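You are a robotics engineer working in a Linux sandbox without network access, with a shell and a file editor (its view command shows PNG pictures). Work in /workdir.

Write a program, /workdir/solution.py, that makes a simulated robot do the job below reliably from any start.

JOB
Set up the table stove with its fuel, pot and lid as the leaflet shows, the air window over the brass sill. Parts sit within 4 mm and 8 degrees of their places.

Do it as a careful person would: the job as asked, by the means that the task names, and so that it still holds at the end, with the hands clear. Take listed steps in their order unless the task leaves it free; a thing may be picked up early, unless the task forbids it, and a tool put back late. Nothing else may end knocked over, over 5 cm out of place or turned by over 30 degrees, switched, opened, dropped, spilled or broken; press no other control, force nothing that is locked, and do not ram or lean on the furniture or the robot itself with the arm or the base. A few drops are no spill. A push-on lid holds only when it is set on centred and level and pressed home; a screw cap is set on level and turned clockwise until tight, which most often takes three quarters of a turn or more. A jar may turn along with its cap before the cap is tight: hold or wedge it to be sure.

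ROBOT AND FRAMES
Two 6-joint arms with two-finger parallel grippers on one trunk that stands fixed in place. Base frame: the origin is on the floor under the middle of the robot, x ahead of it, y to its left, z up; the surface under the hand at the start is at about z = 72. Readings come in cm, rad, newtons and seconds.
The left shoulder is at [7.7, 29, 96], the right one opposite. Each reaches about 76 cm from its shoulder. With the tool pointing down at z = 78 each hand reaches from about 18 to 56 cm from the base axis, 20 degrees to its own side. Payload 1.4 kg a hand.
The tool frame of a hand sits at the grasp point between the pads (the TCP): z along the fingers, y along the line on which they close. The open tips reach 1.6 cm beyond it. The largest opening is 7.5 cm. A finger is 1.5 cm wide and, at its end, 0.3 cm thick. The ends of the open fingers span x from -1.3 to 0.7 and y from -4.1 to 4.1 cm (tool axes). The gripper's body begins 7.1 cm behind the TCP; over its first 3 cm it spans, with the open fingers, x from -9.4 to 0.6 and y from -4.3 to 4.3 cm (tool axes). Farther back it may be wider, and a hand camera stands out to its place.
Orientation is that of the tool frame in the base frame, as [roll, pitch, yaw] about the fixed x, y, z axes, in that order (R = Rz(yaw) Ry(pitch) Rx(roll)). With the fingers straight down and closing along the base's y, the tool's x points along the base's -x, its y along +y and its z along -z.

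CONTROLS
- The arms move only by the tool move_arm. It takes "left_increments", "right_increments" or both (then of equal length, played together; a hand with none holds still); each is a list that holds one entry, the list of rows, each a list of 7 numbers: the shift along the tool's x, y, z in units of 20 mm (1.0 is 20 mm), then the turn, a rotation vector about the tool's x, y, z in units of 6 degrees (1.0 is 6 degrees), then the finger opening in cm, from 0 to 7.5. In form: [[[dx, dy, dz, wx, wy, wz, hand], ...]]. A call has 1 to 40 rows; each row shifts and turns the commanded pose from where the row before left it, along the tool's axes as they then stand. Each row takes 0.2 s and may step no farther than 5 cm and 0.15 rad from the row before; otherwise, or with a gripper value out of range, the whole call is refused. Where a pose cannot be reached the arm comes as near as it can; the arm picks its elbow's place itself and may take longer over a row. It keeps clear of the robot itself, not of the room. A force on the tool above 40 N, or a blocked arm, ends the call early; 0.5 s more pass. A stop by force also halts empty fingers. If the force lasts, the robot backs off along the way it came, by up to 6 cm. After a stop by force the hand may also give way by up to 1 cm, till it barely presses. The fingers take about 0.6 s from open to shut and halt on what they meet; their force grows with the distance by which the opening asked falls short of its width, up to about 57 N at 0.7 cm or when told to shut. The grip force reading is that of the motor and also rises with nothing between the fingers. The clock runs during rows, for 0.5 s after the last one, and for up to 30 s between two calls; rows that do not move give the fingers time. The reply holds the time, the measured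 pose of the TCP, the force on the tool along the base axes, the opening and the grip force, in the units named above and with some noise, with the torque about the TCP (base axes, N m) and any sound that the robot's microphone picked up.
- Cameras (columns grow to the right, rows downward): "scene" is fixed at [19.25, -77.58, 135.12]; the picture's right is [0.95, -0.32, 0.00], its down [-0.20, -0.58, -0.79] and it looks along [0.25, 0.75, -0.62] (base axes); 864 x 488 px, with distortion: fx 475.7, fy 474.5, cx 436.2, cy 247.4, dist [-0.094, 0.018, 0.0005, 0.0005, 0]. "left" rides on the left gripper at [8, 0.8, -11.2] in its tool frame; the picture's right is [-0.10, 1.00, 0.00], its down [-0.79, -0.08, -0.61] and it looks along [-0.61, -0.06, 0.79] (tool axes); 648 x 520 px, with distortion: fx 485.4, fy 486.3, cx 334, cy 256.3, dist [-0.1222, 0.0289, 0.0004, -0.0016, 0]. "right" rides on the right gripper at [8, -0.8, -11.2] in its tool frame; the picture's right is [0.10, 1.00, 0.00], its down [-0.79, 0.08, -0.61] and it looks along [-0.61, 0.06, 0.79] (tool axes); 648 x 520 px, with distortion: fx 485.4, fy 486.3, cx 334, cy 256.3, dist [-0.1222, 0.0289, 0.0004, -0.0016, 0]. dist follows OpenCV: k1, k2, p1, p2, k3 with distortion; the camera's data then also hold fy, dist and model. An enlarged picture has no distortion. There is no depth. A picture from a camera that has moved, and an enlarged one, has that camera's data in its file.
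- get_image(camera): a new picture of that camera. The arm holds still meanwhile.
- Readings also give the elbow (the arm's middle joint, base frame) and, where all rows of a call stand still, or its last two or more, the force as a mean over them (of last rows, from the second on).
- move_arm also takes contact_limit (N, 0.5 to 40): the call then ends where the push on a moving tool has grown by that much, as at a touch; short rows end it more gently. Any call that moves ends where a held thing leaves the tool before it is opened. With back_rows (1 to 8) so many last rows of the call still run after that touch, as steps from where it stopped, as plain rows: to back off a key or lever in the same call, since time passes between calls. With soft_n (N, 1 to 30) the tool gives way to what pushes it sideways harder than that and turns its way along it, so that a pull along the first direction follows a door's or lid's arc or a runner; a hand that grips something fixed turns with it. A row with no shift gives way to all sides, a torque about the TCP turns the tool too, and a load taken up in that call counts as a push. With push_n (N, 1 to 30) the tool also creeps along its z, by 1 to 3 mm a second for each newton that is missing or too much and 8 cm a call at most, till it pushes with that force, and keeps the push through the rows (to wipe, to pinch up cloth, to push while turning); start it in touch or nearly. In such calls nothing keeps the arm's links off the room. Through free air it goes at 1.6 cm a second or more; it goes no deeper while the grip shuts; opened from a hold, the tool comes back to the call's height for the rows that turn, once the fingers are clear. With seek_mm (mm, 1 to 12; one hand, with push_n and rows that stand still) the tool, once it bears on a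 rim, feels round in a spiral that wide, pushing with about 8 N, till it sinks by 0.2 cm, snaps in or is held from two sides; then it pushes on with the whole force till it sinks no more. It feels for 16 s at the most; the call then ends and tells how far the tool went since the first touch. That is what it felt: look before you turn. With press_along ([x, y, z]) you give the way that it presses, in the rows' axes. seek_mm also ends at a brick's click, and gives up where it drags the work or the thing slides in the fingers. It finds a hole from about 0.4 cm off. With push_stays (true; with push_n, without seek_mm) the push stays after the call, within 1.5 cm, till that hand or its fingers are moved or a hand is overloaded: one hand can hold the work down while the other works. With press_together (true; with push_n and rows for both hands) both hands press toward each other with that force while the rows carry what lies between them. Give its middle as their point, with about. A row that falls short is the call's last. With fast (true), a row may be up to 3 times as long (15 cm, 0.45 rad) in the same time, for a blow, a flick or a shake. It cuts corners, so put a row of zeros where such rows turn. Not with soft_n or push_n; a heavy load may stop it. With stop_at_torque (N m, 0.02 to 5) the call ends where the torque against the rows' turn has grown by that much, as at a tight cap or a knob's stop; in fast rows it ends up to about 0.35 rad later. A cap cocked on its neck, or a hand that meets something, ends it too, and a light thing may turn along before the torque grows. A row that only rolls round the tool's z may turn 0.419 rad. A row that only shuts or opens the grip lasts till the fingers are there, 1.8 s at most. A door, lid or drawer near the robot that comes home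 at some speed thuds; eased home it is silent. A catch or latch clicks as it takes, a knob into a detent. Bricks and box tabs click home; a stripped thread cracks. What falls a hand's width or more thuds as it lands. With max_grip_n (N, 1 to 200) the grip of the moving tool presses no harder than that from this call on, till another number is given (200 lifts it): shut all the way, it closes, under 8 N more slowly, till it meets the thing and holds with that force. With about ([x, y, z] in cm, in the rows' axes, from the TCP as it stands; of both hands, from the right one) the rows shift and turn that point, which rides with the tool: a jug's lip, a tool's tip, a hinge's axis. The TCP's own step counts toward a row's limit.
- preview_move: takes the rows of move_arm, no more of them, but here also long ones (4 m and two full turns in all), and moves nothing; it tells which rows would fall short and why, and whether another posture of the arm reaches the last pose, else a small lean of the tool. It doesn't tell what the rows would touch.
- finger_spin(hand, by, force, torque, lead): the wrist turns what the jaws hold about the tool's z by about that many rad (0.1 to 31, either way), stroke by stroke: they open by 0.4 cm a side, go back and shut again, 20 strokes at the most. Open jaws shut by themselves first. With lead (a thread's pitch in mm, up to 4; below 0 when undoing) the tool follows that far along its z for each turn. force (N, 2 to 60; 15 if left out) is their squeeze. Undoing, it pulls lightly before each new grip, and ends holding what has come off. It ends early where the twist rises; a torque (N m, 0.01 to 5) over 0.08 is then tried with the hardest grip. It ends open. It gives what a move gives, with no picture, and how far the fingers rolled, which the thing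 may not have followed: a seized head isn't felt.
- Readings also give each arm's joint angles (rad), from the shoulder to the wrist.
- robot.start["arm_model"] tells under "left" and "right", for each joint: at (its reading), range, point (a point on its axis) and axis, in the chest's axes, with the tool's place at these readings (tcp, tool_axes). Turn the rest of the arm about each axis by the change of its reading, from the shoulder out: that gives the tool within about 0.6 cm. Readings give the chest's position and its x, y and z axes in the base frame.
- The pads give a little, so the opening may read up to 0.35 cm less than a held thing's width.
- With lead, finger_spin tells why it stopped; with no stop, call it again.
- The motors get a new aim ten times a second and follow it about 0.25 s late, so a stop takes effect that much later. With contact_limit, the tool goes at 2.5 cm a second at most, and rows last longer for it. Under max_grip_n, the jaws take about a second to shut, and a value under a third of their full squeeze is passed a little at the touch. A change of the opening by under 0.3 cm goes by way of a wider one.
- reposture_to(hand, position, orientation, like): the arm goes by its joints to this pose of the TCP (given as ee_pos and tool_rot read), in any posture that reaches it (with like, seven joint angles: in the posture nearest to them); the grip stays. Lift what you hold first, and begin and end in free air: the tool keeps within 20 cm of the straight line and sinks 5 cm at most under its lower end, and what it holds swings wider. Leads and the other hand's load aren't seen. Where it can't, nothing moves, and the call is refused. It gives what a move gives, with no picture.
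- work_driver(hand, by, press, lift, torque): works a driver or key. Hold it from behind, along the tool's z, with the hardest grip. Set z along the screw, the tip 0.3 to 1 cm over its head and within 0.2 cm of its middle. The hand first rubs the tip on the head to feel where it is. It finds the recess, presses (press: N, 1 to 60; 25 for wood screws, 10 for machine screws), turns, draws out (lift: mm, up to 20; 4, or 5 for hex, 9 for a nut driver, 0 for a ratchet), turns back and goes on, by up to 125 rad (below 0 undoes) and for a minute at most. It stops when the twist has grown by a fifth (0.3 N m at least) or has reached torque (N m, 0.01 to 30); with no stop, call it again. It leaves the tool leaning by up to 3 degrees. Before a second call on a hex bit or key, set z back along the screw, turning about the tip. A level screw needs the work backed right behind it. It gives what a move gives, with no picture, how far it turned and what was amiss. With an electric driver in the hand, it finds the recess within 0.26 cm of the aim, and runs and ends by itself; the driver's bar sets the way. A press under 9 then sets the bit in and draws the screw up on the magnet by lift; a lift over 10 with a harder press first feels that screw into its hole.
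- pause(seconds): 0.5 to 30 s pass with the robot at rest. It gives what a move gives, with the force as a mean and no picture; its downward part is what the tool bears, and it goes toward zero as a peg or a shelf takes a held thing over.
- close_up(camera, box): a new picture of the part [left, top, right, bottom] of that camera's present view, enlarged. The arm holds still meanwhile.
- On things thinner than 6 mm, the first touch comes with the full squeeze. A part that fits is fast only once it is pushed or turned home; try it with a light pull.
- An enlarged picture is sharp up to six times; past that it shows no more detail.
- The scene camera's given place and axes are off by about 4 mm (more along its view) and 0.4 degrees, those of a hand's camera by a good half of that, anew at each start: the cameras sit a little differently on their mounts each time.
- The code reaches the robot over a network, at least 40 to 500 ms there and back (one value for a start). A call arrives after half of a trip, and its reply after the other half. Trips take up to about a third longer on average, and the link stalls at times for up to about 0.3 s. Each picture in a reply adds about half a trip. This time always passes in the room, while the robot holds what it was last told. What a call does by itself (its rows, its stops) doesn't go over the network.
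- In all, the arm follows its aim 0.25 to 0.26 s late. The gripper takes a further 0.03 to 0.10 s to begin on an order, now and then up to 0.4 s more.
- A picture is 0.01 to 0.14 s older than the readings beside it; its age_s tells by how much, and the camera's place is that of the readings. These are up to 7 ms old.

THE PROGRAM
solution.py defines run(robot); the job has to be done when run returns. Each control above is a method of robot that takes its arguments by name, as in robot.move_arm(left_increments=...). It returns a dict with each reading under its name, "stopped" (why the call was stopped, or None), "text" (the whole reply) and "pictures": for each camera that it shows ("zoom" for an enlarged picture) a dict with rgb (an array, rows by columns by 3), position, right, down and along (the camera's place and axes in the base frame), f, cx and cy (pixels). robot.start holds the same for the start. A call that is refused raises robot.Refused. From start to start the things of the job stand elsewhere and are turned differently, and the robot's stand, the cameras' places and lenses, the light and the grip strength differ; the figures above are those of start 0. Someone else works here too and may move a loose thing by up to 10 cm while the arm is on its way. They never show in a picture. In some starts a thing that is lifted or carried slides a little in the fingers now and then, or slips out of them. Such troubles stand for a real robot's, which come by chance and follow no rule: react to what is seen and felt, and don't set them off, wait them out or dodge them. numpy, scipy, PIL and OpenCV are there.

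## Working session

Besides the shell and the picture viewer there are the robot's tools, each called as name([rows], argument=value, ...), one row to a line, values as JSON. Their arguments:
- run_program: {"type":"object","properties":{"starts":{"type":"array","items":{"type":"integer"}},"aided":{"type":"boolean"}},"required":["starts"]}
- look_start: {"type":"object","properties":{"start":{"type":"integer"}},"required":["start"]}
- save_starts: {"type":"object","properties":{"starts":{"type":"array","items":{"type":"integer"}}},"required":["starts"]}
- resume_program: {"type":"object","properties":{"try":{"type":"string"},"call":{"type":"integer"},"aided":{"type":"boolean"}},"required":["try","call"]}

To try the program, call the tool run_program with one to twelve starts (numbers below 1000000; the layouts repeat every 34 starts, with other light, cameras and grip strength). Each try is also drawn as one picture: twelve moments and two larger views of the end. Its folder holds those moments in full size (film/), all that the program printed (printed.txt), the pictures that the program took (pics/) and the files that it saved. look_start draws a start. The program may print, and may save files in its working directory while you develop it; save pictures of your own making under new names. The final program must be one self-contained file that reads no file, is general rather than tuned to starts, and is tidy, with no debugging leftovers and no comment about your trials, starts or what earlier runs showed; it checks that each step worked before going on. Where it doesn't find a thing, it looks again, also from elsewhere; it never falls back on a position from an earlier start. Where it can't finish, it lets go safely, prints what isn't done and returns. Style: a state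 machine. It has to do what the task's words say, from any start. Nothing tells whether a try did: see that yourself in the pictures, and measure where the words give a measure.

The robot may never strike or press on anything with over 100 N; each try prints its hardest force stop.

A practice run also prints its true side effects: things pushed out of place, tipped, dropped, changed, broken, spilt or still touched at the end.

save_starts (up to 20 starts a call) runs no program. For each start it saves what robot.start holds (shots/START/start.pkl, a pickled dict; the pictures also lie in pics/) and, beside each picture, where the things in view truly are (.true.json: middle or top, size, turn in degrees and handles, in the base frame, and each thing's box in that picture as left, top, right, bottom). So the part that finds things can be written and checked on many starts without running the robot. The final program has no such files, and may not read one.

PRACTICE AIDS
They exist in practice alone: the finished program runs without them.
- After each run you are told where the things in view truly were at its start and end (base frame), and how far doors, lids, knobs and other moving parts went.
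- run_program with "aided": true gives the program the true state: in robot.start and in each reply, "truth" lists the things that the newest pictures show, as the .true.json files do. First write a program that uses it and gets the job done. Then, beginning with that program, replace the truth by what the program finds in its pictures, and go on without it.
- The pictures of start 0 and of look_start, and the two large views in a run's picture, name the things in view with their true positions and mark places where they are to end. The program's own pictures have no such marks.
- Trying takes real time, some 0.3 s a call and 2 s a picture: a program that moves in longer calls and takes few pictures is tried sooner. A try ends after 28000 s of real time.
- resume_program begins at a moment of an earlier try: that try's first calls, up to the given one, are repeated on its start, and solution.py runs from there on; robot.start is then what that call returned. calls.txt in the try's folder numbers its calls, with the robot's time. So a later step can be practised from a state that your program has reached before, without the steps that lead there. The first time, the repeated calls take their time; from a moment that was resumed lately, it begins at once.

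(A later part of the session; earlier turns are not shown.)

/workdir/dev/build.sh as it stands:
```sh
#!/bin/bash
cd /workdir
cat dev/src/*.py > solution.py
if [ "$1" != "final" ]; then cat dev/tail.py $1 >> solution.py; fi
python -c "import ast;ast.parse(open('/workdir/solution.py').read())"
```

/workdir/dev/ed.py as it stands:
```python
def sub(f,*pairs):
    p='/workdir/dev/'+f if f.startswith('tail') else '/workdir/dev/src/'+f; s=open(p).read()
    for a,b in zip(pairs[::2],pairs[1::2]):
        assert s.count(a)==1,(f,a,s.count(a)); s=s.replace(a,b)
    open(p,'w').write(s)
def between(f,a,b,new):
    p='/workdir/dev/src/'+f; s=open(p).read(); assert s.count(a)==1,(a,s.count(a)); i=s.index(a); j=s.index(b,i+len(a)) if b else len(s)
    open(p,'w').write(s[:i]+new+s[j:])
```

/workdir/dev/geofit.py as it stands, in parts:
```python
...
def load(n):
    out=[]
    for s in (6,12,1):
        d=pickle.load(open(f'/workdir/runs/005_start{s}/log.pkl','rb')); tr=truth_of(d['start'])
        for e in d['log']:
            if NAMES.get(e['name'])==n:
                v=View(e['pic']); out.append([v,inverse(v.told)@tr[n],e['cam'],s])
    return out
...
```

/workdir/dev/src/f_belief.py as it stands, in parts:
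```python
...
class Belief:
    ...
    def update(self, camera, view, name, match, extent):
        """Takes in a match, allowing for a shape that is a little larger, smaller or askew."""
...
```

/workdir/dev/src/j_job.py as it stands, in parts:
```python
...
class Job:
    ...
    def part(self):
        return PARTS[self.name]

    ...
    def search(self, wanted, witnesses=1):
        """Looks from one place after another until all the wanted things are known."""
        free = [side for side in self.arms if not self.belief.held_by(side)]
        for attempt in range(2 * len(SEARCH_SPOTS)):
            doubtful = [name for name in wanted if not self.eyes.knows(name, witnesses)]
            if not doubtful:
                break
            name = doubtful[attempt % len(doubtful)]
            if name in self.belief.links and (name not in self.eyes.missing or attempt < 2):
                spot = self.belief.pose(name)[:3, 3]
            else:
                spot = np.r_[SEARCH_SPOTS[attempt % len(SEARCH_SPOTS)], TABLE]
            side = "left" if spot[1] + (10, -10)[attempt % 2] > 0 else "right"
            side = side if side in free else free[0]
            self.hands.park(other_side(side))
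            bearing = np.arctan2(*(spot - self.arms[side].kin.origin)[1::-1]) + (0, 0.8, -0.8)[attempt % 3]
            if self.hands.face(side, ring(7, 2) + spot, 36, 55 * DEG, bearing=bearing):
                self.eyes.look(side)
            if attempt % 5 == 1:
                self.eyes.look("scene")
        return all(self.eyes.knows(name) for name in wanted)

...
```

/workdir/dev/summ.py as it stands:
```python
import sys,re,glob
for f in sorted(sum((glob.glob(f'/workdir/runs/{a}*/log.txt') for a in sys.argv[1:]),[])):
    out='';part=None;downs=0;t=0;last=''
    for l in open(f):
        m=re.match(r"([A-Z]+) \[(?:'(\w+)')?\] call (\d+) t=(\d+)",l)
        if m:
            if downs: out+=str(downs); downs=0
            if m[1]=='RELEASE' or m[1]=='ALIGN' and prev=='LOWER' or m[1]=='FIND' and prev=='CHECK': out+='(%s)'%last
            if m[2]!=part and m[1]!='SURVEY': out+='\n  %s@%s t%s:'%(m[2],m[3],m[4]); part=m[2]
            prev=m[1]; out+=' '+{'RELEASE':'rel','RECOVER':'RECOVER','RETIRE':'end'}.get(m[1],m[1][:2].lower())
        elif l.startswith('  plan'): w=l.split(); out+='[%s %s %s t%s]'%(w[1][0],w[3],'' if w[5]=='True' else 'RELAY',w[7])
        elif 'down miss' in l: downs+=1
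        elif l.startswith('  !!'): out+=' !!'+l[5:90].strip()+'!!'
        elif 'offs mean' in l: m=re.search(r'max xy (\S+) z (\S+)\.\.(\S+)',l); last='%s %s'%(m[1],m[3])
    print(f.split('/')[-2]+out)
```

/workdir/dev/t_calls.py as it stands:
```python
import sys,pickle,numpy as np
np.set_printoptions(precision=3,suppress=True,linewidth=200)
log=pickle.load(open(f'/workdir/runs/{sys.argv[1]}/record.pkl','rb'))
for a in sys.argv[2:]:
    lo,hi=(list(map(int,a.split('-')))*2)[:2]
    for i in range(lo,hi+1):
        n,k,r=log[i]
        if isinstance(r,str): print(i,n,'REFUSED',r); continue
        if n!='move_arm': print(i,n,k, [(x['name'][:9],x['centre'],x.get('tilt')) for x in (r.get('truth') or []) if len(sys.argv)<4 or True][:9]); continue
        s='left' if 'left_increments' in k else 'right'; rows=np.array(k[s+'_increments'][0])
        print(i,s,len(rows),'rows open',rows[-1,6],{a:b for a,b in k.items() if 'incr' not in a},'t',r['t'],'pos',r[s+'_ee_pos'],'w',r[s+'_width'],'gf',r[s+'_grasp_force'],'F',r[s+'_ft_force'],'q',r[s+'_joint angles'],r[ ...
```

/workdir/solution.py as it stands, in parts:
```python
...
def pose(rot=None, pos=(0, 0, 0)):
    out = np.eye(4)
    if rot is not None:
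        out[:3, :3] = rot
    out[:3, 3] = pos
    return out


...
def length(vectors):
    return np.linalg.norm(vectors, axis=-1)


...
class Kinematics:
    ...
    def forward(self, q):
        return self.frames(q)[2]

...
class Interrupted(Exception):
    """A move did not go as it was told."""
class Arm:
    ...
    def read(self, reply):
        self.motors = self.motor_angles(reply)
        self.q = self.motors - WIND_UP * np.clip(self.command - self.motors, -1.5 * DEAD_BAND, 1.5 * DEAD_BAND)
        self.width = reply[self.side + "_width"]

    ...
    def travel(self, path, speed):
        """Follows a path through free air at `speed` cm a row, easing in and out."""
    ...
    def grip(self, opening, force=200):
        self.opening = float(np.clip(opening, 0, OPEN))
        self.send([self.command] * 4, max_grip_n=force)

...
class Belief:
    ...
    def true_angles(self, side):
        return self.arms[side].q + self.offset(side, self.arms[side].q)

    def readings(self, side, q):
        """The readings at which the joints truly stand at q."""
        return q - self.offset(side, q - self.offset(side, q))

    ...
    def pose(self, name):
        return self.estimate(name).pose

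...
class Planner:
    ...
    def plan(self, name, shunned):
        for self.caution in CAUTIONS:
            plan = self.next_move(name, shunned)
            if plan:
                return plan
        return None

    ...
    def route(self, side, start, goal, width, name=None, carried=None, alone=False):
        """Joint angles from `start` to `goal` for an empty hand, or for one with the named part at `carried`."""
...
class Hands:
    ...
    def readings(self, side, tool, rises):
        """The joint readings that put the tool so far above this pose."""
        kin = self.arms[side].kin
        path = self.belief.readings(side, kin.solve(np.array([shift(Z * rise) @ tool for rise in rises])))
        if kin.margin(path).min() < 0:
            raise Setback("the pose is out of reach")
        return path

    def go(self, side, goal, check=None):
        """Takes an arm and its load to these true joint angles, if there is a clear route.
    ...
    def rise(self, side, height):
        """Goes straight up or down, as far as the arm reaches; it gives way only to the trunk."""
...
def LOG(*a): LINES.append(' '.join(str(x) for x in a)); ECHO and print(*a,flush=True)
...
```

```bash
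cd /workdir; python3 dev/summ.py 018_start2 018_start4 018_start13 | cut -c1-900 | sed 's/stopped in row \([0-9]*\) ([a-z]* hand): the held thing left the tool; the[a-z ]*/OUT\1/g'; cat > dev/t_slips.py <<'E'
import sys,pickle,glob,numpy as np
NAMES={'slate stove base':'base','round ash pan':'pan','brass fire cup':'cup','blue fuel tablet':'tablet','clay stove':'stove','iron cross trivet':'trivet','black stew pot':'pot','wooden pot lid':'lid','leaflet':'leaflet'}
for f in sorted(sum((glob.glob(f'/workdir/runs/{a}*/record.pkl') for a in sys.argv[1:]),[])):
    log=pickle.load(open(f,'rb')); tr={}; pend=None
    for i,(a,k,r) in enumerate(log):
        if not isinstance(r,dict): continue
        new={NAMES[t['name']]:t for t in (r.get('truth') or []) if t['name'] in NAMES}
        if r.get('stopped') and 'left the tool' in r['stopped']:
            s='left' if 'left_increments' in k else 'right'; p=np.array(r[s+'_ee_pos']); n=min(tr,key=lambda n:np.linalg.norm(np.array(tr[n]['centre'])-p)+10*(n in('base','leaflet')))
            pend=(i,n,p,tr[n]['centre'])
        elif pend and pend[1] in new and r['pictures']:
            t=new[pend[1]]; print(f.split('/')[-2],pend,'->',t['centre'],t['tilt']); pend=None
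        tr.update(new)
E
python3 dev/t_slips.py 018
```

```text
018_start13 wa su fi
  pan@17 t50: pl[r 0.19  t20] re gr1 li ca al3 lo(0.09 -0.05) rel ch(0.09 -0.05) fi
  cup@50 t120: pl[r 0.24  t20] re gr2 li ca al6 lo(0.21 -0.05) al3 lo(0.24 -0.05) al2 lo(0.21 -0.05) rel ch(0.21 -0.05) fi
  tablet@109 t255: pl[r 0.58  t30] re gr2 li ca al3 lo(0.07 0.05) rel ch(0.07 0.05) fi
  stove@146 t342: pl[l 2.06 RELAY t25] re gr2 li ca al3 lo(0.18 0.34) rel ch(0.18 0.34) fi pl[r 0.57  t20] re gr1 li ca al2 lo(0.10 -0.00) rel ch(0.10 -0.00) fi
  trivet@210 t482: pl[r 0.58  t20] re gr1 li ca al4 lo(0.04 0.05) rel ch(0.04 0.05) fi
  pot@244 t560: pl[r 0.24  t25] re gr1 li ca al4 lo(0.11 -0.06) rel ch(0.11 -0.06) fi
  lid@278 t637: pl[r 6.48  t0] re gr1 li ca al5 lo(0.15 0.31) rel ch(0.15 0.31) fi re end
018_start2 wa su fi
  pan@16 t44: pl[r 0.32  t15] re gr1 li ca !!Interrupted OUT10!! RECOVER fi pl[r 0.21  t15] re gr1 li ca al3 lo(0.01 -0.06) rel ch(0.01 -0.06) fi
  cup@66 t162: pl[r 2.46  t20] re gr1 li !!Setback the cup did not come along!! RECOVER ca al3 lo(0.02 0.66) rel ch(0.02 0.66) fi pl[r 2.31  t20] re gr1 li ca !!Interrupted OUT13!! RECOVER fi pl[r 0.17  t20] re gr1 li !!Interrupted OUT8!! RECOVER fi pl[r 0.16  t20] re gr1 li ca al2 lo(0.02 0.04) rel ch(0.02 0.04) fi
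  tablet@160 t379: pl[r 0.72  t35] re gr1 li ca al3 lo(0.14 -0.00) rel ch(0.14 -0.00) fi
  stove@193 t451: pl[l 1.93 RELAY t20] re gr1 li ca al3 lo(0.08 0.56) rel ch(0.08 0.56) fi pl[r 0.48  t20] re gr1 li ca !!Interrupted OUT11!! RECOVER fi pl[r 0.43  t20] re gr1 li ca al2 lo(0.05 0.04) rel ch(0.05 0.04) fi
  trivet@273 t631: pl[r 2.22  t10] re gr1 li ca al4 lo(0.10 0.60) al5 lo(0.08 0.07) rel ch(0.08 0.07) fi
  pot@319 t733: pl[r 0.21  t20] re gr1 li ca al3 lo(0.07 -0.06) rel ch(0.07 -0.06) fi
  lid@352 t803: pl[r 3.69  t15] re gr1 li ca al2 lo(0.16 0.12) rel ch(0.16 0.12) fi re end
018_start4 wa su fi
  pan@11 t29: pl[r 0.26  t25] re gr1 li ca al4 lo(0.01 -0.04) rel ch(0.01 -0.04) fi
  cup@45 t106: pl[r 0.70  t35] re gr1 li ca al2 lo(0.09 0.05) rel ch(0.09 0.05) fi
  tablet@77 t176: pl[l 0.70  t35] re gr1 li ca al2 lo(0.24 0.10) rel ch(0.24 0.10) fi
  stove@111 t248: pl[l 1.05  t35] re gr1 li ca !!Interrupted OUT9!! RECOVER fi pl[l 1.06  t35] re fi pl[l 1.04  t35] re gr1 li ca al3 lo(0.13 0.52) al4 lo(0.21 0.57) al3 lo(0.04 0.07) rel ch(0.04 0.07) fi
  trivet@195 t445: pl[r 0.53  t20] re gr1 li ca al3 lo(0.07 0.07) rel ch(0.07 0.07) fi
  pot@228 t521: pl[r 0.28  t25] re gr1 li ca al4 lo(0.15 0.03) rel ch(0.15 0.03) fi
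  lid@262 t595: pl[r 2.18  t35] re gr1 li ca al3 lo(0.14 0.19) rel ch(0.14 0.19) fi re end
018_start47 wa su fi
  pan@11 t30: pl[r 0.19  t20] re gr1 li ca al2 lo(0.04 -0.05) rel ch(0.04 -0.05) fi
  cup@43 t102: pl[r 0.24  t20] re gr1 li ca al2 lo(0.02 0.04) rel ch(0.02 0.04) fi
  tablet@77 t181: pl[r 0.59  t30] re gr1 li ca al3 lo(0.13 -0.04) rel ch(0.13 -0.04) fi
  stove@112 t266: pl[l 2.06 RELAY t25] re gr1 li ca al3 lo(0.02 0.65) rel ch(0.02 0.65) fi pl[r 0.57  t20] re gr1 li ca al3 lo(0.09 0.05) rel ch(0.09 0.05) fi
  trivet@175 t413: pl[r 0.57  t20] re gr1 li ca al2 lo(0.05 0.06) rel ch(0.05 0.06) fi
  pot@207 t488: pl[r 0.23  t25] re gr1 li ca al3 lo(0.05 -0.04) rel ch(0.05 -0.04) fi
  lid@240 t564: pl[r 6.47  t0] re gr1 li ca al3 lo(0.13 0.03) rel ch(0.13 0.03) fi re end
018_start2 (28, 'pan', array([36.19, -9.79, 81.57]), [27.7, -9.9, 74.8]) -> [31.1, -9.4, 72.9] 0
018_start2 (106, 'cup', array([29.48,  8.79, 78.8 ]), [22.8, 16.7, 75.4]) -> [30.4, 8.2, 73.5] 0
018_start2 (122, 'cup', array([30.39,  8.23, 77.38]), [30.5, 8.2, 73.6]) -> [30.6, 8.4, 73.5] 0
018_start2 (234, 'tablet', array([36.77, -0.1 , 84.65]), [46.2, -10.1, 78.6]) -> [46.2, -10.1, 78.6] 0
018_start4 (123, 'tablet', array([47.45,  3.54, 88.77]), [52.2, -6.0, 78.6]) -> [52.2, -6.0, 78.6] 0
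```

```bash
cd /workdir; grep -n "STOP" -B6 -A14 runs/018_start4/log.txt | grep -v "offs\|down miss" | cut -c1-190 | head -30; python3 dev/t_calls.py 018_start4 122-128 | cut -c1-130;  python3 - <<'E'
import pickle
log=pickle.load(open('/workdir/runs/018_start4/record.pkl','rb'))
for i in range(118,140):
    for t in log[i][2].get('truth') or []:
        if 'clay' in t['name'] and log[i][2]['pictures']: print(i,t['centre'],t['tilt'],t['yaw'])
print(t)
E
cat > dev/tail_drop.py <<'E'


# ---- injected drops ----
_instrument=instrument
def instrument(job,rec):
    _instrument(job,rec)
    rng=np.random.default_rng(int(abs(rec.start['left_ee_pos'][0]*1e4+rec.start['right_ee_pos'][1]*1e2))+DROP_SEED)
    victims={n for n in DROP_PARTS if rng.random()<DROP_P}; LOG('  victims',victims); go=job.hands.go
    def go_(side,goal,check=None):
        if not(check and job.plan.final and job.name in victims): return go(side,goal,check)
        arm=job.arm; path=job.planner.route(side,job.belief.true_angles(side),goal,arm.width,job.name,job.belief.links[job.name])
        if path is None: return False
        victims.discard(job.name)
        xy=np.array([(arm.kin.forward(q)@job.belief.links[job.name])[:2,3] for q in path]); d=length(xy-job.belief.pose('base')[:2,3])
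        k=max(2,np.argmax(d<rng.uniform(1,10+job.part.shape.radius)))
        arm.travel(job.belief.readings(side,path[:k+1]),2.0)
        LOG('  !! DROP %s at %.1f from axis, height %.1f'%(job.name,d[k],job.belief.pose(job.name)[2,3]-72))
        arm.grip(arm.width+0.45,200); rec.get_image(camera='scene')
        LOG('  !! LANDED',[(n,t['centre'],t['tilt']) for n,t in rec.fresh.items() if n==job.name or t['tilt']>3 and n!='leaflet'])
        job.hands.rise(side,2)
        raise Interrupted('injected drop')
    job.hands.go=go_
E
cat > /tmp/e.py <<'E'
exec(open('/workdir/dev/ed.py').read())
sub('j_job.py','(name not in self.eyes.missing or attempt < 2):','(name not in self.eyes.missing or attempt < 4):')
E
python3 /tmp/e.py; dev/build.sh dev/tail_drop.py; echo "DROP_SEED,DROP_P,DROP_PARTS=0,0.5,ORDER" >> solution.py
```

```text
122-   look 119 left f485 ba0.55/0.4 st0.52/0.5 po0.57/0.3 pa0.49/0.6 cu0.51/0.7 ta0.65/0.7  
123-  width 1.17
124-LIFT ['stove'] call 120 t=270 real=455
125-   look 122 left f485 ba0.54/0.5 st0.54/0.4 po0.59/0.3 pa0.51/0.6 cu0.54/0.7 ta0.68/0.7   rel [-2.66 20.57  3.34] true [-2.6 20.5  3.4] tilt 0.3/0
126-  grip err [ 0.03 -0.   -0.1  -0.    0.    0.  ]
127-CARRY ['stove'] call 122 t=273 real=461
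128:   STOP stopped in row 9 (left hand): the held thing left the tool; the commanded pose is now the measured one 
129-  !! Interrupted stopped in row 9 (left hand): the held thing left the tool; the commanded pose is now the measured one 
130-RECOVER ['stove'] call 123 t=276 real=464
131-  holding False seated True goal [51.57 -6.02 73.6 ]
132-FIND ['stove'] call 126 t=283 real=468
133-   look 128 left f485 ba0.58/0.6 po0.59/1.0 pa0.46/0.5 cu0.53/0.7 ta0.69/0.8 le0.66/0.4 missing ['stove'] 
134-   look 131 right f485 st0.61/1.0  
135-   look 132 scene f503 ba0.54/0.3 st0.66/0.5 po0.48/1.0 li0.56/1.0 pa0.63/0.2 cu0.51/0.2 ta0.66/0.3 le0.64/1.0  
136-PLAN ['stove'] call 132 t=299 real=486
137-  plan left cost 1.06 final True tilt 35 goal [51.57 -6.13 73.6 ] lean 0
138-REACH ['stove'] call 132 t=299 real=486
139-   look 136 left f485 ba0.54/0.6 po0.63/0.5 pa0.52/0.6 cu0.55/0.7 ta0.69/0.8 le0.70/0.3 st0.62/0.7  
140-FIND ['stove'] call 136 t=313 real=497
141-   look 138 left f485 ba0.58/0.6 st0.67/0.9 po0.60/0.6 li0.63/0.3 tr0.61/0.5 pa0.48/0.4 cu0.57/0.5 ta0.71/0.5 le0.71/0.3  
142-   look 140 left f485 ba0.57/0.5 st0.59/0.9 pa0.50/0.5 cu0.53/0.7 ta0.64/0.8 le0.74/0.3  
122 get_image {'camera': 'left'} [('slate sto', [52.0, -6.0, 74.3], 0), ('round ash', [52.0, -6.1, 74.5], 0), ('brass fir', [52.1,
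123 left 15 rows open 0.0 {} t 276.1 pos [47.45, 3.54, 88.77] w 0.0 gf 43.7 F [1.1, -0.6, 0.9] q [0.548, 0.461, 0.0, 1.744, 0.236,
124 left 4 rows open 0.0 {'max_grip_n': 200} t 277.7 pos [47.6, 3.64, 88.73] w 0.0 gf 43.8 F [2.1, -1.3, 1.5] q [0.546, 0.461, 0.0
125 left 4 rows open 3.0999999999999996 {'max_grip_n': 200} t 279.5 pos [47.6, 3.65, 88.71] w 3.09 gf 0.1 F [0.9, -1.2, 1.3] q [0.
126 left 15 rows open 3.0999999999999996 {} t 283.3 pos [47.58, 4.02, 94.88] w 3.09 gf 0.0 F [-2.5, 1.0, -1.9] q [0.541, 0.38, 0.0
127 left 10 rows open 3.0999999999999996 {} t 286.3 pos [39.58, 12.06, 95.59] w 3.09 gf 0.2 F [-1.2, 0.0, -1.5] q [0.485, 0.119, 0
128 get_image {'camera': 'left'} [('slate sto', [52.0, -6.0, 74.3], 0), ('round ash', [52.0, -6.1, 74.5], 0), ('brass fir', [52.1,
119 [49.6, 14.6, 76.1] 0 -19.0
122 [49.4, 14.5, 77.7] 0 -19.0
128 [49.5, 14.2, 76.1] 0 -18.0
131 [49.5, 14.2, 76.1] 0 -18.0
132 [49.5, 14.2, 76.1] 0 -18.0
136 [49.5, 14.2, 76.1] 0 -18.0
138 [49.5, 14.2, 76.1] 0 -18.0
{'name': 'leaflet', 'centre': [81.1, 0.2, 85.3], 'size': [42.0, 19.3, 26.5], 'yaw': -76.0, 'tilt': 0, 'foot_top_z': [72.0, 98.5]}
```

```bash
cd /workdir; ls; ls dev dev/src; wc -l dev/src/*; cat dev/build.sh; cat dev/tail_drop.py; tail -3 solution.py
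```

```text
dev
pics
runs
shots
solution.py
start0
dev:
ana1.py
ana2.py
ana3.py
ana4.py
analib.py
build.sh
c0.py
cam0.pkl
cam3.pkl
cam6.pkl
col.pkl
dims_new.json
dump_017_start13_253.pkl
dump_017_start2_217.pkl
dump_017_start2_252.pkl
dump_017_start2_273.pkl
ed.py
explore2.py
explore3.py
explore4.py
explore5.py
explore_body.py
f0.py
f1.py
f2.py
geo.py
geofit.py
geolib.py
k0.py
lib.py
m.png
m2.png
old
plot.py
replay.py
simple.py
src
summ.py
t_band.py
t_calls.py
t_cand.py
t_dbg.py
t_dump.py
t_front.py
t_guard.py
t_guard2.py
t_guard3.py
t_guard4.py
t_held.py
t_kin.py
t_miss.py
t_miss2.py
t_plan.py
t_scene.py
t_slips.py
t_stress.py
t_tracks.py
tail.py
tail_drop.py
tail_guard.py
tail_weigh.py

dev/src:
0_head.py
a_kin.py
b_shape.py
c_view.py
d_arm.py
e_parts.py
f_belief.py
g_eyes.py
h_plan.py
i_hands.py
j_job.py
    18 dev/src/0_head.py
   175 dev/src/a_kin.py
   197 dev/src/b_shape.py
   176 dev/src/c_view.py
   173 dev/src/d_arm.py
   142 dev/src/e_parts.py
   163 dev/src/f_belief.py
   257 dev/src/g_eyes.py
   313 dev/src/h_plan.py
    92 dev/src/i_hands.py
   404 dev/src/j_job.py
  2110 total
#!/bin/bash
cd /workdir
cat dev/src/*.py > solution.py
if [ "$1" != "final" ]; then cat dev/tail.py $1 >> solution.py; fi
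python -c "import ast;ast.parse(open('/workdir/solution.py').read())"


# ---- injected drops ----
_instrument=instrument
def instrument(job,rec):
    _instrument(job,rec)
    rng=np.random.default_rng(int(abs(rec.start['left_ee_pos'][0]*1e4+rec.start['right_ee_pos'][1]*1e2))+DROP_SEED)
    victims={n for n in DROP_PARTS if rng.random()<DROP_P}; LOG('  victims',victims); go=job.hands.go
    def go_(side,goal,check=None):
        if not(check and job.plan.final and job.name in victims): return go(side,goal,check)
        arm=job.arm; path=job.planner.route(side,job.belief.true_angles(side),goal,arm.width,job.name,job.belief.links[job.name])
        if path is None: return False
        victims.discard(job.name)
        xy=np.array([(arm.kin.forward(q)@job.belief.links[job.name])[:2,3] for q in path]); d=length(xy-job.belief.pose('base')[:2,3])
        k=max(2,np.argmax(d<rng.uniform(1,10+job.part.shape.radius)))
        arm.travel(job.belief.readings(side,path[:k+1]),2.0)
        LOG('  !! DROP %s at %.1f from axis, height %.1f'%(job.name,d[k],job.belief.pose(job.name)[2,3]-72))
        arm.grip(arm.width+0.45,200); rec.get_image(camera='scene')
        LOG('  !! LANDED',[(n,t['centre'],t['tilt']) for n,t in rec.fresh.items() if n==job.name or t['tilt']>3 and n!='leaflet'])
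        job.hands.rise(side,2)
        raise Interrupted('injected drop')
    job.hands.go=go_
        raise Interrupted('injected drop')
    job.hands.go=go_
DROP_SEED,DROP_P,DROP_PARTS=0,0.5,ORDER
```

```bash
cd /workdir; cat dev/src/j_job.py
```

```text
# --------------------------------------------------------------------------------------
# The job, as a state machine
# --------------------------------------------------------------------------------------

MOST_CARRIES, MOST_INSERTIONS = 3, 5  # for one grip, and for one carry
MOST_PICKS, MOST_TROUBLES = 36, 24    # for the whole job
SEARCH_SPOTS = [(42, 20), (42, -22), (55, 0), (32, 0), (55, 25), (55, -28), (30, 28), (30, -32), (45, 38), (45, -45)]


class State(Enum):
    WAKE = auto()
    SURVEY = auto()
    FIND = auto()
    PLAN = auto()
    REACH = auto()
    GRASP = auto()
    LIFT = auto()
    CARRY = auto()
    ALIGN = auto()
    LOWER = auto()
    RELEASE = auto()
    CHECK = auto()
    REVIEW = auto()
    RECOVER = auto()
    ABANDON = auto()
    RETIRE = auto()
    DONE = auto()


class Job:
    def __init__(self, robot):
        self.robot = robot
        self.arms = {side: Arm(robot, side) for side in ("left", "right")}
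        self.belief = Belief(self.arms, robot.start["pictures"])
        self.eyes = Eyes(robot, self.belief)
        self.planner = Planner(self.belief)
        self.hands = Hands(self.belief, self.planner)
        self.todo, self.name, self.plan, self.watcher, self.shunned = list(ORDER), None, None, None, []
        self.picks = self.carries = self.insertions = self.seatings = self.troubles = 0

    def run(self):
        state = State.WAKE
        while state is not State.DONE:
            try:
                state = getattr(self, "on_" + state.name.lower())()
            except (Setback, Interrupted, self.robot.Refused, ValueError) as trouble:
                print(f"Trouble in {state.name}: {trouble}")
                state = self.after_trouble(state)
        print("Not done: " + ", ".join(self.todo) if self.todo else "The stove is set up.")

    def after_trouble(self, state):
        self.troubles += 1
        if state in (State.REACH, State.GRASP):
            self.shunned.append((self.side, self.plan.grip))
        if state is State.RETIRE or self.troubles > MOST_TROUBLES + 8:
            return State.DONE
        if self.troubles > MOST_TROUBLES + 4:
            return State.ABANDON if self.holding else State.RETIRE
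        return State.RECOVER

    # The part in work

    @property
    def part(self):
        return PARTS[self.name]

    @property
    def side(self):
        return self.plan.side

    @property
    def arm(self):
        return self.arms[self.side]

    @property
    def holding(self):
        return self.belief.parents.get(self.name) in self.arms

    def gripping_pose(self):
        return self.belief.pose(self.name) @ self.plan.grip

    def goal(self):
        """Where the part is to go, by the latest look at its support."""
        if not self.plan.seated:
            return self.plan.goal
        seats = self.planner.seats(self.name, leaning=True)
        if self.part.seat.yaws == ANY_YAW or not self.plan.final:
            return upright(*seats[0, :3, 3], yaw_of(self.plan.goal))
        return nearest_turn(seats, self.plan.goal)

    def placing_pose(self, rise=0.0):
        return shift(Z * rise) @ self.goal() @ inverse(self.belief.links[self.name])

    def entry(self):
        """The height over its goal at which the part first meets something."""
        return self.part.seat.entry - self.part.seat.rest if self.plan.seated else 0.0

    def offsets(self, goal):
        """How far the points of the part's guiding edge lie from where they are at `goal`."""
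        edge, actual = ring(self.part.seat.guide, 0), self.belief.pose(self.name)
        if self.part.seat.yaws == ANY_YAW or self.name == "lid":
            goal = goal @ upright(0, 0, 0, yaw_of(actual) - yaw_of(goal))
        return apply(actual, edge) - apply(goal, edge)

    def off_axis(self, name):
        return length(self.belief.pose(name)[:2, 3] - self.belief.pose("base")[:2, 3])

    def has_moved(self, start):
        step = difference(start, self.belief.pose(self.name))
        return length(step[:3]) > 1.5 or length(step[3:]) > 15 * DEG

    def shut_fingers(self):
        """Grips, and tells whether the part is between the pads."""
        hold = self.part.hold
        self.arm.grip(0, hold.force)
        return max(hold.width - 0.6, 0.08) < self.arm.width < hold.width + 0.35

    def depth_of_grip(self):
        tips = apply(inverse(self.belief.links[self.name]), FINGER_TIPS)
        return self.part.shape.height - tips[:, 2].min()

    def holds_firmly(self):
        swing = difference(self.plan.grip, inverse(self.belief.links[self.name]))[3:]
        return self.depth_of_grip() > 0.5 * self.part.depth and length(swing) < 12 * DEG

    def sits_right(self, name, slack):
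        """Whether the part is on its support, and within so many times the tolerances."""
        seat = PARTS[name].seat
        if name in self.eyes.missing or name not in self.belief.stack():
            return False
        actual = self.belief.pose(name)
        step = difference(nearest_turn(self.planner.seats(name), actual), actual)
        return max(length(step[:2]) / 0.3, (step[2] + seat.guide * lean_of(actual)) / 0.3, self.off_axis(name) / 0.36,
                   0 if seat.yaws == ANY_YAW else abs(step[5]) / (5 * DEG)) < slack

    def take_stock(self):
        """Lists the parts from the lowest that does not sit right."""
        slack = min(1 + 0.1 * max(self.seatings - 1, 0), 1.3)
        right = [self.sits_right(name, slack if name in self.todo else 1.6) for name in ORDER]
        self.todo = ORDER[(right + [False]).index(False):]

    # Looking

    def search(self, wanted, witnesses=1):
        """Looks from one place after another until all the wanted things are known."""
        free = [side for side in self.arms if not self.belief.held_by(side)]
        for attempt in range(2 * len(SEARCH_SPOTS)):
            doubtful = [name for name in wanted if not self.eyes.knows(name, witnesses)]
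            if not doubtful:
                break
            name = doubtful[attempt % len(doubtful)]
            if name in self.belief.links and (name not in self.eyes.missing or attempt < 4):
                spot = self.belief.pose(name)[:3, 3]
            else:
                spot = np.r_[SEARCH_SPOTS[attempt % len(SEARCH_SPOTS)], TABLE]
            side = "left" if spot[1] + (10, -10)[attempt % 2] > 0 else "right"
            side = side if side in free else free[0]
            self.hands.park(other_side(side))
            bearing = np.arctan2(*(spot - self.arms[side].kin.origin)[1::-1]) + (0, 0.8, -0.8)[attempt % 3]
            if self.hands.face(side, ring(7, 2) + spot, 36, 55 * DEG, bearing=bearing):
                self.eyes.look(side)
            if attempt % 5 == 1:
                self.eyes.look("scene")
        return all(self.eyes.knows(name) for name in wanted)

    def post_watcher(self, place):
        """Has the free hand's camera watch the part at this pose from the side."""
        points = apply(place, rings((self.part.shape.radius, 0), (self.part.seat.guide, -3), (0, 1)))
        side, posture = other_side(self.side), self.arm.kin.solve(place @ self.plan.grip)
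        self.watcher = side if self.hands.face(side, points, 33, 38 * DEG, other_goal=posture) else "scene"

    def dismiss_watcher(self):
        watcher, self.watcher = self.watcher, None
        if watcher in self.arms:
            self.hands.park(watcher)

    def watch(self, *others):
        """Looks with the working hand and with the watcher, and returns what either has seen."""
        seen = self.eyes.look(self.side, [self.name, *others])
        if self.watcher:
            seen |= self.eyes.look(self.watcher, [self.name, *others], zoom=True)
        return seen

    def watch_hold(self, *others):
        """Looks at the part in hand. On its way to the stack it has to lie firmly where it lay."""
        before = self.belief.links[self.name]
        seen = self.watch(*others)
        if self.plan.seated and self.name not in seen:
            raise Setback(f"the {self.name} is not seen in the hand")
        if self.plan.seated and not self.holds_firmly() or length(difference(before, self.belief.links[self.name])[:3]) > 0.8:
            raise Setback(f"the {self.name} has slid in the fingers")
        return seen

    def watch_seat(self):
        """Looks at the part in hand and at the stack, and tells whether the stack was seen."""
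        stack = self.belief.stack()
        seen = self.watch_hold(*stack)
        if self.plan.seated and stack & self.eyes.missing:
            raise Setback("not in its place: " + ", ".join(sorted(stack & self.eyes.missing)))
        return bool(seen & stack)

    # The states

    def on_wake(self):
        pictures = self.robot.start["pictures"]
        for side in self.arms:
            self.eyes.calibrate(side, pictures[side])
        for camera in (*self.arms, "scene"):
            self.eyes.study(camera, pictures[camera])
        return State.SURVEY

    def on_survey(self):
        for side, arm in self.arms.items():
            arm.tune()
            arm.travel([arm.kin.solve(PARKED[side])], 3.5)
        for camera in ("scene", *self.arms):
            self.eyes.look(camera)
        self.search(["base", *ORDER], witnesses=2)
        self.planner.note_table()
        return State.FIND

    def on_find(self):
        """Picks the part to move: the next to go on, or one that has to come off before it."""
        self.plan = None
        self.search([name for name in ORDER if name in self.eyes.missing])
        self.take_stock()
        if not self.todo:
            return State.REVIEW
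        in_the_way = [name for name in self.todo[1:] if self.belief.parents.get(name) and name not in self.eyes.missing]
        name = in_the_way[-1] if in_the_way else self.todo[0]
        if name != self.name:
            self.name, self.seatings, self.shunned = name, 0, []
        if self.picks >= MOST_PICKS or self.troubles >= MOST_TROUBLES or not self.search(["base", name]):
            return State.RETIRE
        return State.PLAN

    def on_plan(self):
        self.picks, self.carries, self.watcher = self.picks + 1, 0, None
        planning = self.planner.plan if self.name == self.todo[0] else self.planner.take_off
        self.plan = planning(self.name, self.shunned) or None
        if self.plan is None:
            self.eyes.missing.add(self.name)
            raise Setback(f"no grip takes the {self.name} to its place")
        return State.REACH

    def on_reach(self):
        self.hands.park(other_side(self.side))
        self.arm.grip(self.part.hold.width + 2 * FINGER_ROOM)
        tool, start = self.gripping_pose(), self.belief.pose(self.name)
        height = max(HIGH + TABLE - tool[2, 3] + 1.6, 6)
        backs = [-min(height, height / max(-tool[2, 2], 0.1)) * share * tool[:3, 2] * [1, 1, 0] for share in (1, 0.5, 0)]
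        self.hands.go_to(self.side, [shift(back + Z * rise) @ tool for rise in (height, 6) for back in backs])
        if lean_of(tool) < 132 * DEG:
            self.post_watcher(start)
        if self.name not in self.watch():
            self.eyes.missing.add(self.name)
            return State.FIND
        return State.FIND if self.has_moved(start) else State.GRASP

    def on_grasp(self):
        start, run_up = self.belief.pose(self.name), self.part.depth + 1.5
        self.hands.go_to(self.side, [shift(Z * run_up) @ self.gripping_pose()])
        for attempt in range(5):
            if self.name not in self.watch() or self.has_moved(start):
                return State.RECOVER
            miss = self.belief.pose(self.side)[:3, 3] - self.gripping_pose()[:3, 3]
            if np.all(np.abs(miss) < np.array([0.25, 0.25, 0.15]) * (1 + 0.25 * attempt)):
                break
            self.hands.come_down(self.side, self.gripping_pose(), RUN_UP if attempt else run_up)
        else:
            raise Setback(f"the fingers do not get round the {self.name}")
        if not self.shut_fingers():
            raise Setback(f"the fingers closed to {self.arm.width} cm on the {self.name}")
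        return State.LIFT

    def on_lift(self):
        stacked = self.belief.parents[self.name] is not None
        self.belief.hand_over(self.name, self.side, IN_HAND)
        self.arm.weight = self.part.hold.weight
        self.arm.weight_at = apply(self.belief.links[self.name], self.part.shape.middle)
        self.hands.rise(self.side, 2.0 + stacked * (self.part.seat.entry - self.part.seat.rest))
        if self.name not in self.watch() or not self.holds_firmly():
            raise Setback(f"the {self.name} did not come along")
        return State.CARRY

    def on_carry(self):
        self.carries, self.insertions = self.carries + 1, 0
        self.dismiss_watcher()
        top = max(self.belief.pose(name)[2, 3] + PARTS[name].shape.height for name in self.belief.stack())
        clear = top - self.goal()[2, 3] + 2.0 if self.plan.seated else 3.0
        self.hands.go_to(self.side, [self.placing_pose(clear)], self.watch_hold)
        self.post_watcher(shift(Z * self.entry()) @ self.goal())
        if not self.watch_seat() and self.plan.seated:
            self.eyes.missing.add("base")
            raise Setback("the base is not where it was")
        if clear > self.entry() + 3.5:
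            self.hands.go_to(self.side, [self.placing_pose(self.entry() + HOVER + RUN_UP)])
        return State.ALIGN

    def on_align(self):
        self.insertions += 1
        if self.insertions > MOST_INSERTIONS:
            raise Setback(f"the {self.name} does not go in")
        hover = self.entry() + HOVER
        self.hands.come_down(self.side, self.placing_pose(hover), lead_in=LEAD_IN)
        self.watch_seat()
        for attempt in range(8 if self.plan.seated else 2):
            self.hands.come_down(self.side, self.placing_pose(hover), lead_in=LEAD_IN, relax=False)
            offsets = self.offsets(shift(Z * hover) @ self.goal())
            if offsets[:, 2].mean() > 0.8:
                raise Setback(f"something is in the {self.name}'s way")
            if length(offsets[:, :2]).max() < 0.08 + 0.015 * attempt and np.abs(offsets[:, 2]).max() < 0.3:
                break
        return State.LOWER

    def on_lower(self):
        tool, entry = self.placing_pose(), self.entry()
        height = entry + HOVER
        if entry > 1.4:
            self.hands.sink(self.side, tool, height, entry - 0.8)
            height = entry - 0.8
        if self.offsets(self.goal())[:, 2].mean() < height + 0.45:
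            self.hands.sink(self.side, tool, height, -0.25)
        self.arm.relax()
        if not self.plan.seated:
            return State.RELEASE
        self.watch_seat()
        offsets = self.offsets(self.goal())
        seated = offsets[:, 2].max() < 0.35 and length(offsets[:, :2]).max() < 0.35
        centred = self.off_axis(self.name) < 0.2 + 0.03 * self.insertions or not self.plan.final or self.insertions > 3
        if seated and centred:
            return State.RELEASE
        self.hands.rise(self.side, max(entry + HOVER - offsets[:, 2].min(), 0.5) + 0.5)
        return State.ALIGN

    def on_release(self):
        self.seatings += self.plan.final
        self.arm.weight = 0.0
        self.arm.relax()
        self.arm.grip(self.part.hold.width + 1.5)
        if self.plan.seated:
            self.belief.hand_over(self.name, self.part.seat.support, SET_DOWN)
        else:
            self.belief.stand(self.name, TABLE, SET_ASIDE)
        self.hands.rise(self.side, self.part.depth + 3.0)
        return State.CHECK

    def on_check(self):
        if self.name not in self.watch():
            self.eyes.missing.add(self.name)
        return State.FIND

    def on_review(self):
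        """Looks the whole stack over from both sides."""
        for side in self.arms:
            self.hands.park(other_side(side))
            if self.hands.face(side, apply(self.belief.pose("base"), rings((9, 0), (7, 18))), 38, 35 * DEG):
                self.eyes.look(side, self.belief.stack())
        self.take_stock()
        return State.FIND if self.todo else State.RETIRE

    def on_recover(self):
        """Backs off. A part that is still in hand gets another try, or is set down on the table."""
        if self.plan is None:
            return State.SURVEY if self.planner.table is None else State.FIND
        if self.holding and not self.shut_fingers():
            self.arm.weight = 0.0
            self.belief.stand(self.name, self.belief.pose(self.name)[2, 3] - self.planner.room_below(self.name), DROPPED)
            self.eyes.lose(self.name)
        if not self.holding:
            self.arm.grip(self.part.hold.width + 2 * FINGER_ROOM)
            self.hands.rise(self.side, 7)
            return State.FIND
        self.hands.rise(self.side, 2)
        if self.name not in self.watch():  # it may hang by the very tips
            hanging = shift(-Z * max(self.depth_of_grip(), 0)) @ self.belief.pose(self.name)
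            self.belief.attach(self.name, self.side, inverse(self.belief.pose(self.side)) @ hanging, IN_HAND)
        self.search(sorted(self.belief.stack() & self.eyes.missing))
        self.take_stock()
        if (self.carries >= MOST_CARRIES or not self.holds_firmly() or self.todo[0] != self.name
                or not self.eyes.knows("base")):
            aside = self.planner.set_aside(self.name, self.side, max(self.carries - MOST_CARRIES, 0))
            if aside is None:
                return State.ABANDON
            self.plan = aside
        return State.CARRY

    def on_abandon(self):
        """Sets the part down on whatever is under it."""
        with suppress(Interrupted):
            self.hands.rise(self.side, -self.planner.room_below(self.name))
        self.plan.seated = self.plan.final = False
        return State.RELEASE

    def on_retire(self):
        for side in self.arms:
            self.hands.park(side)
        return State.DONE


def run(robot):
    Job(robot).run()
```

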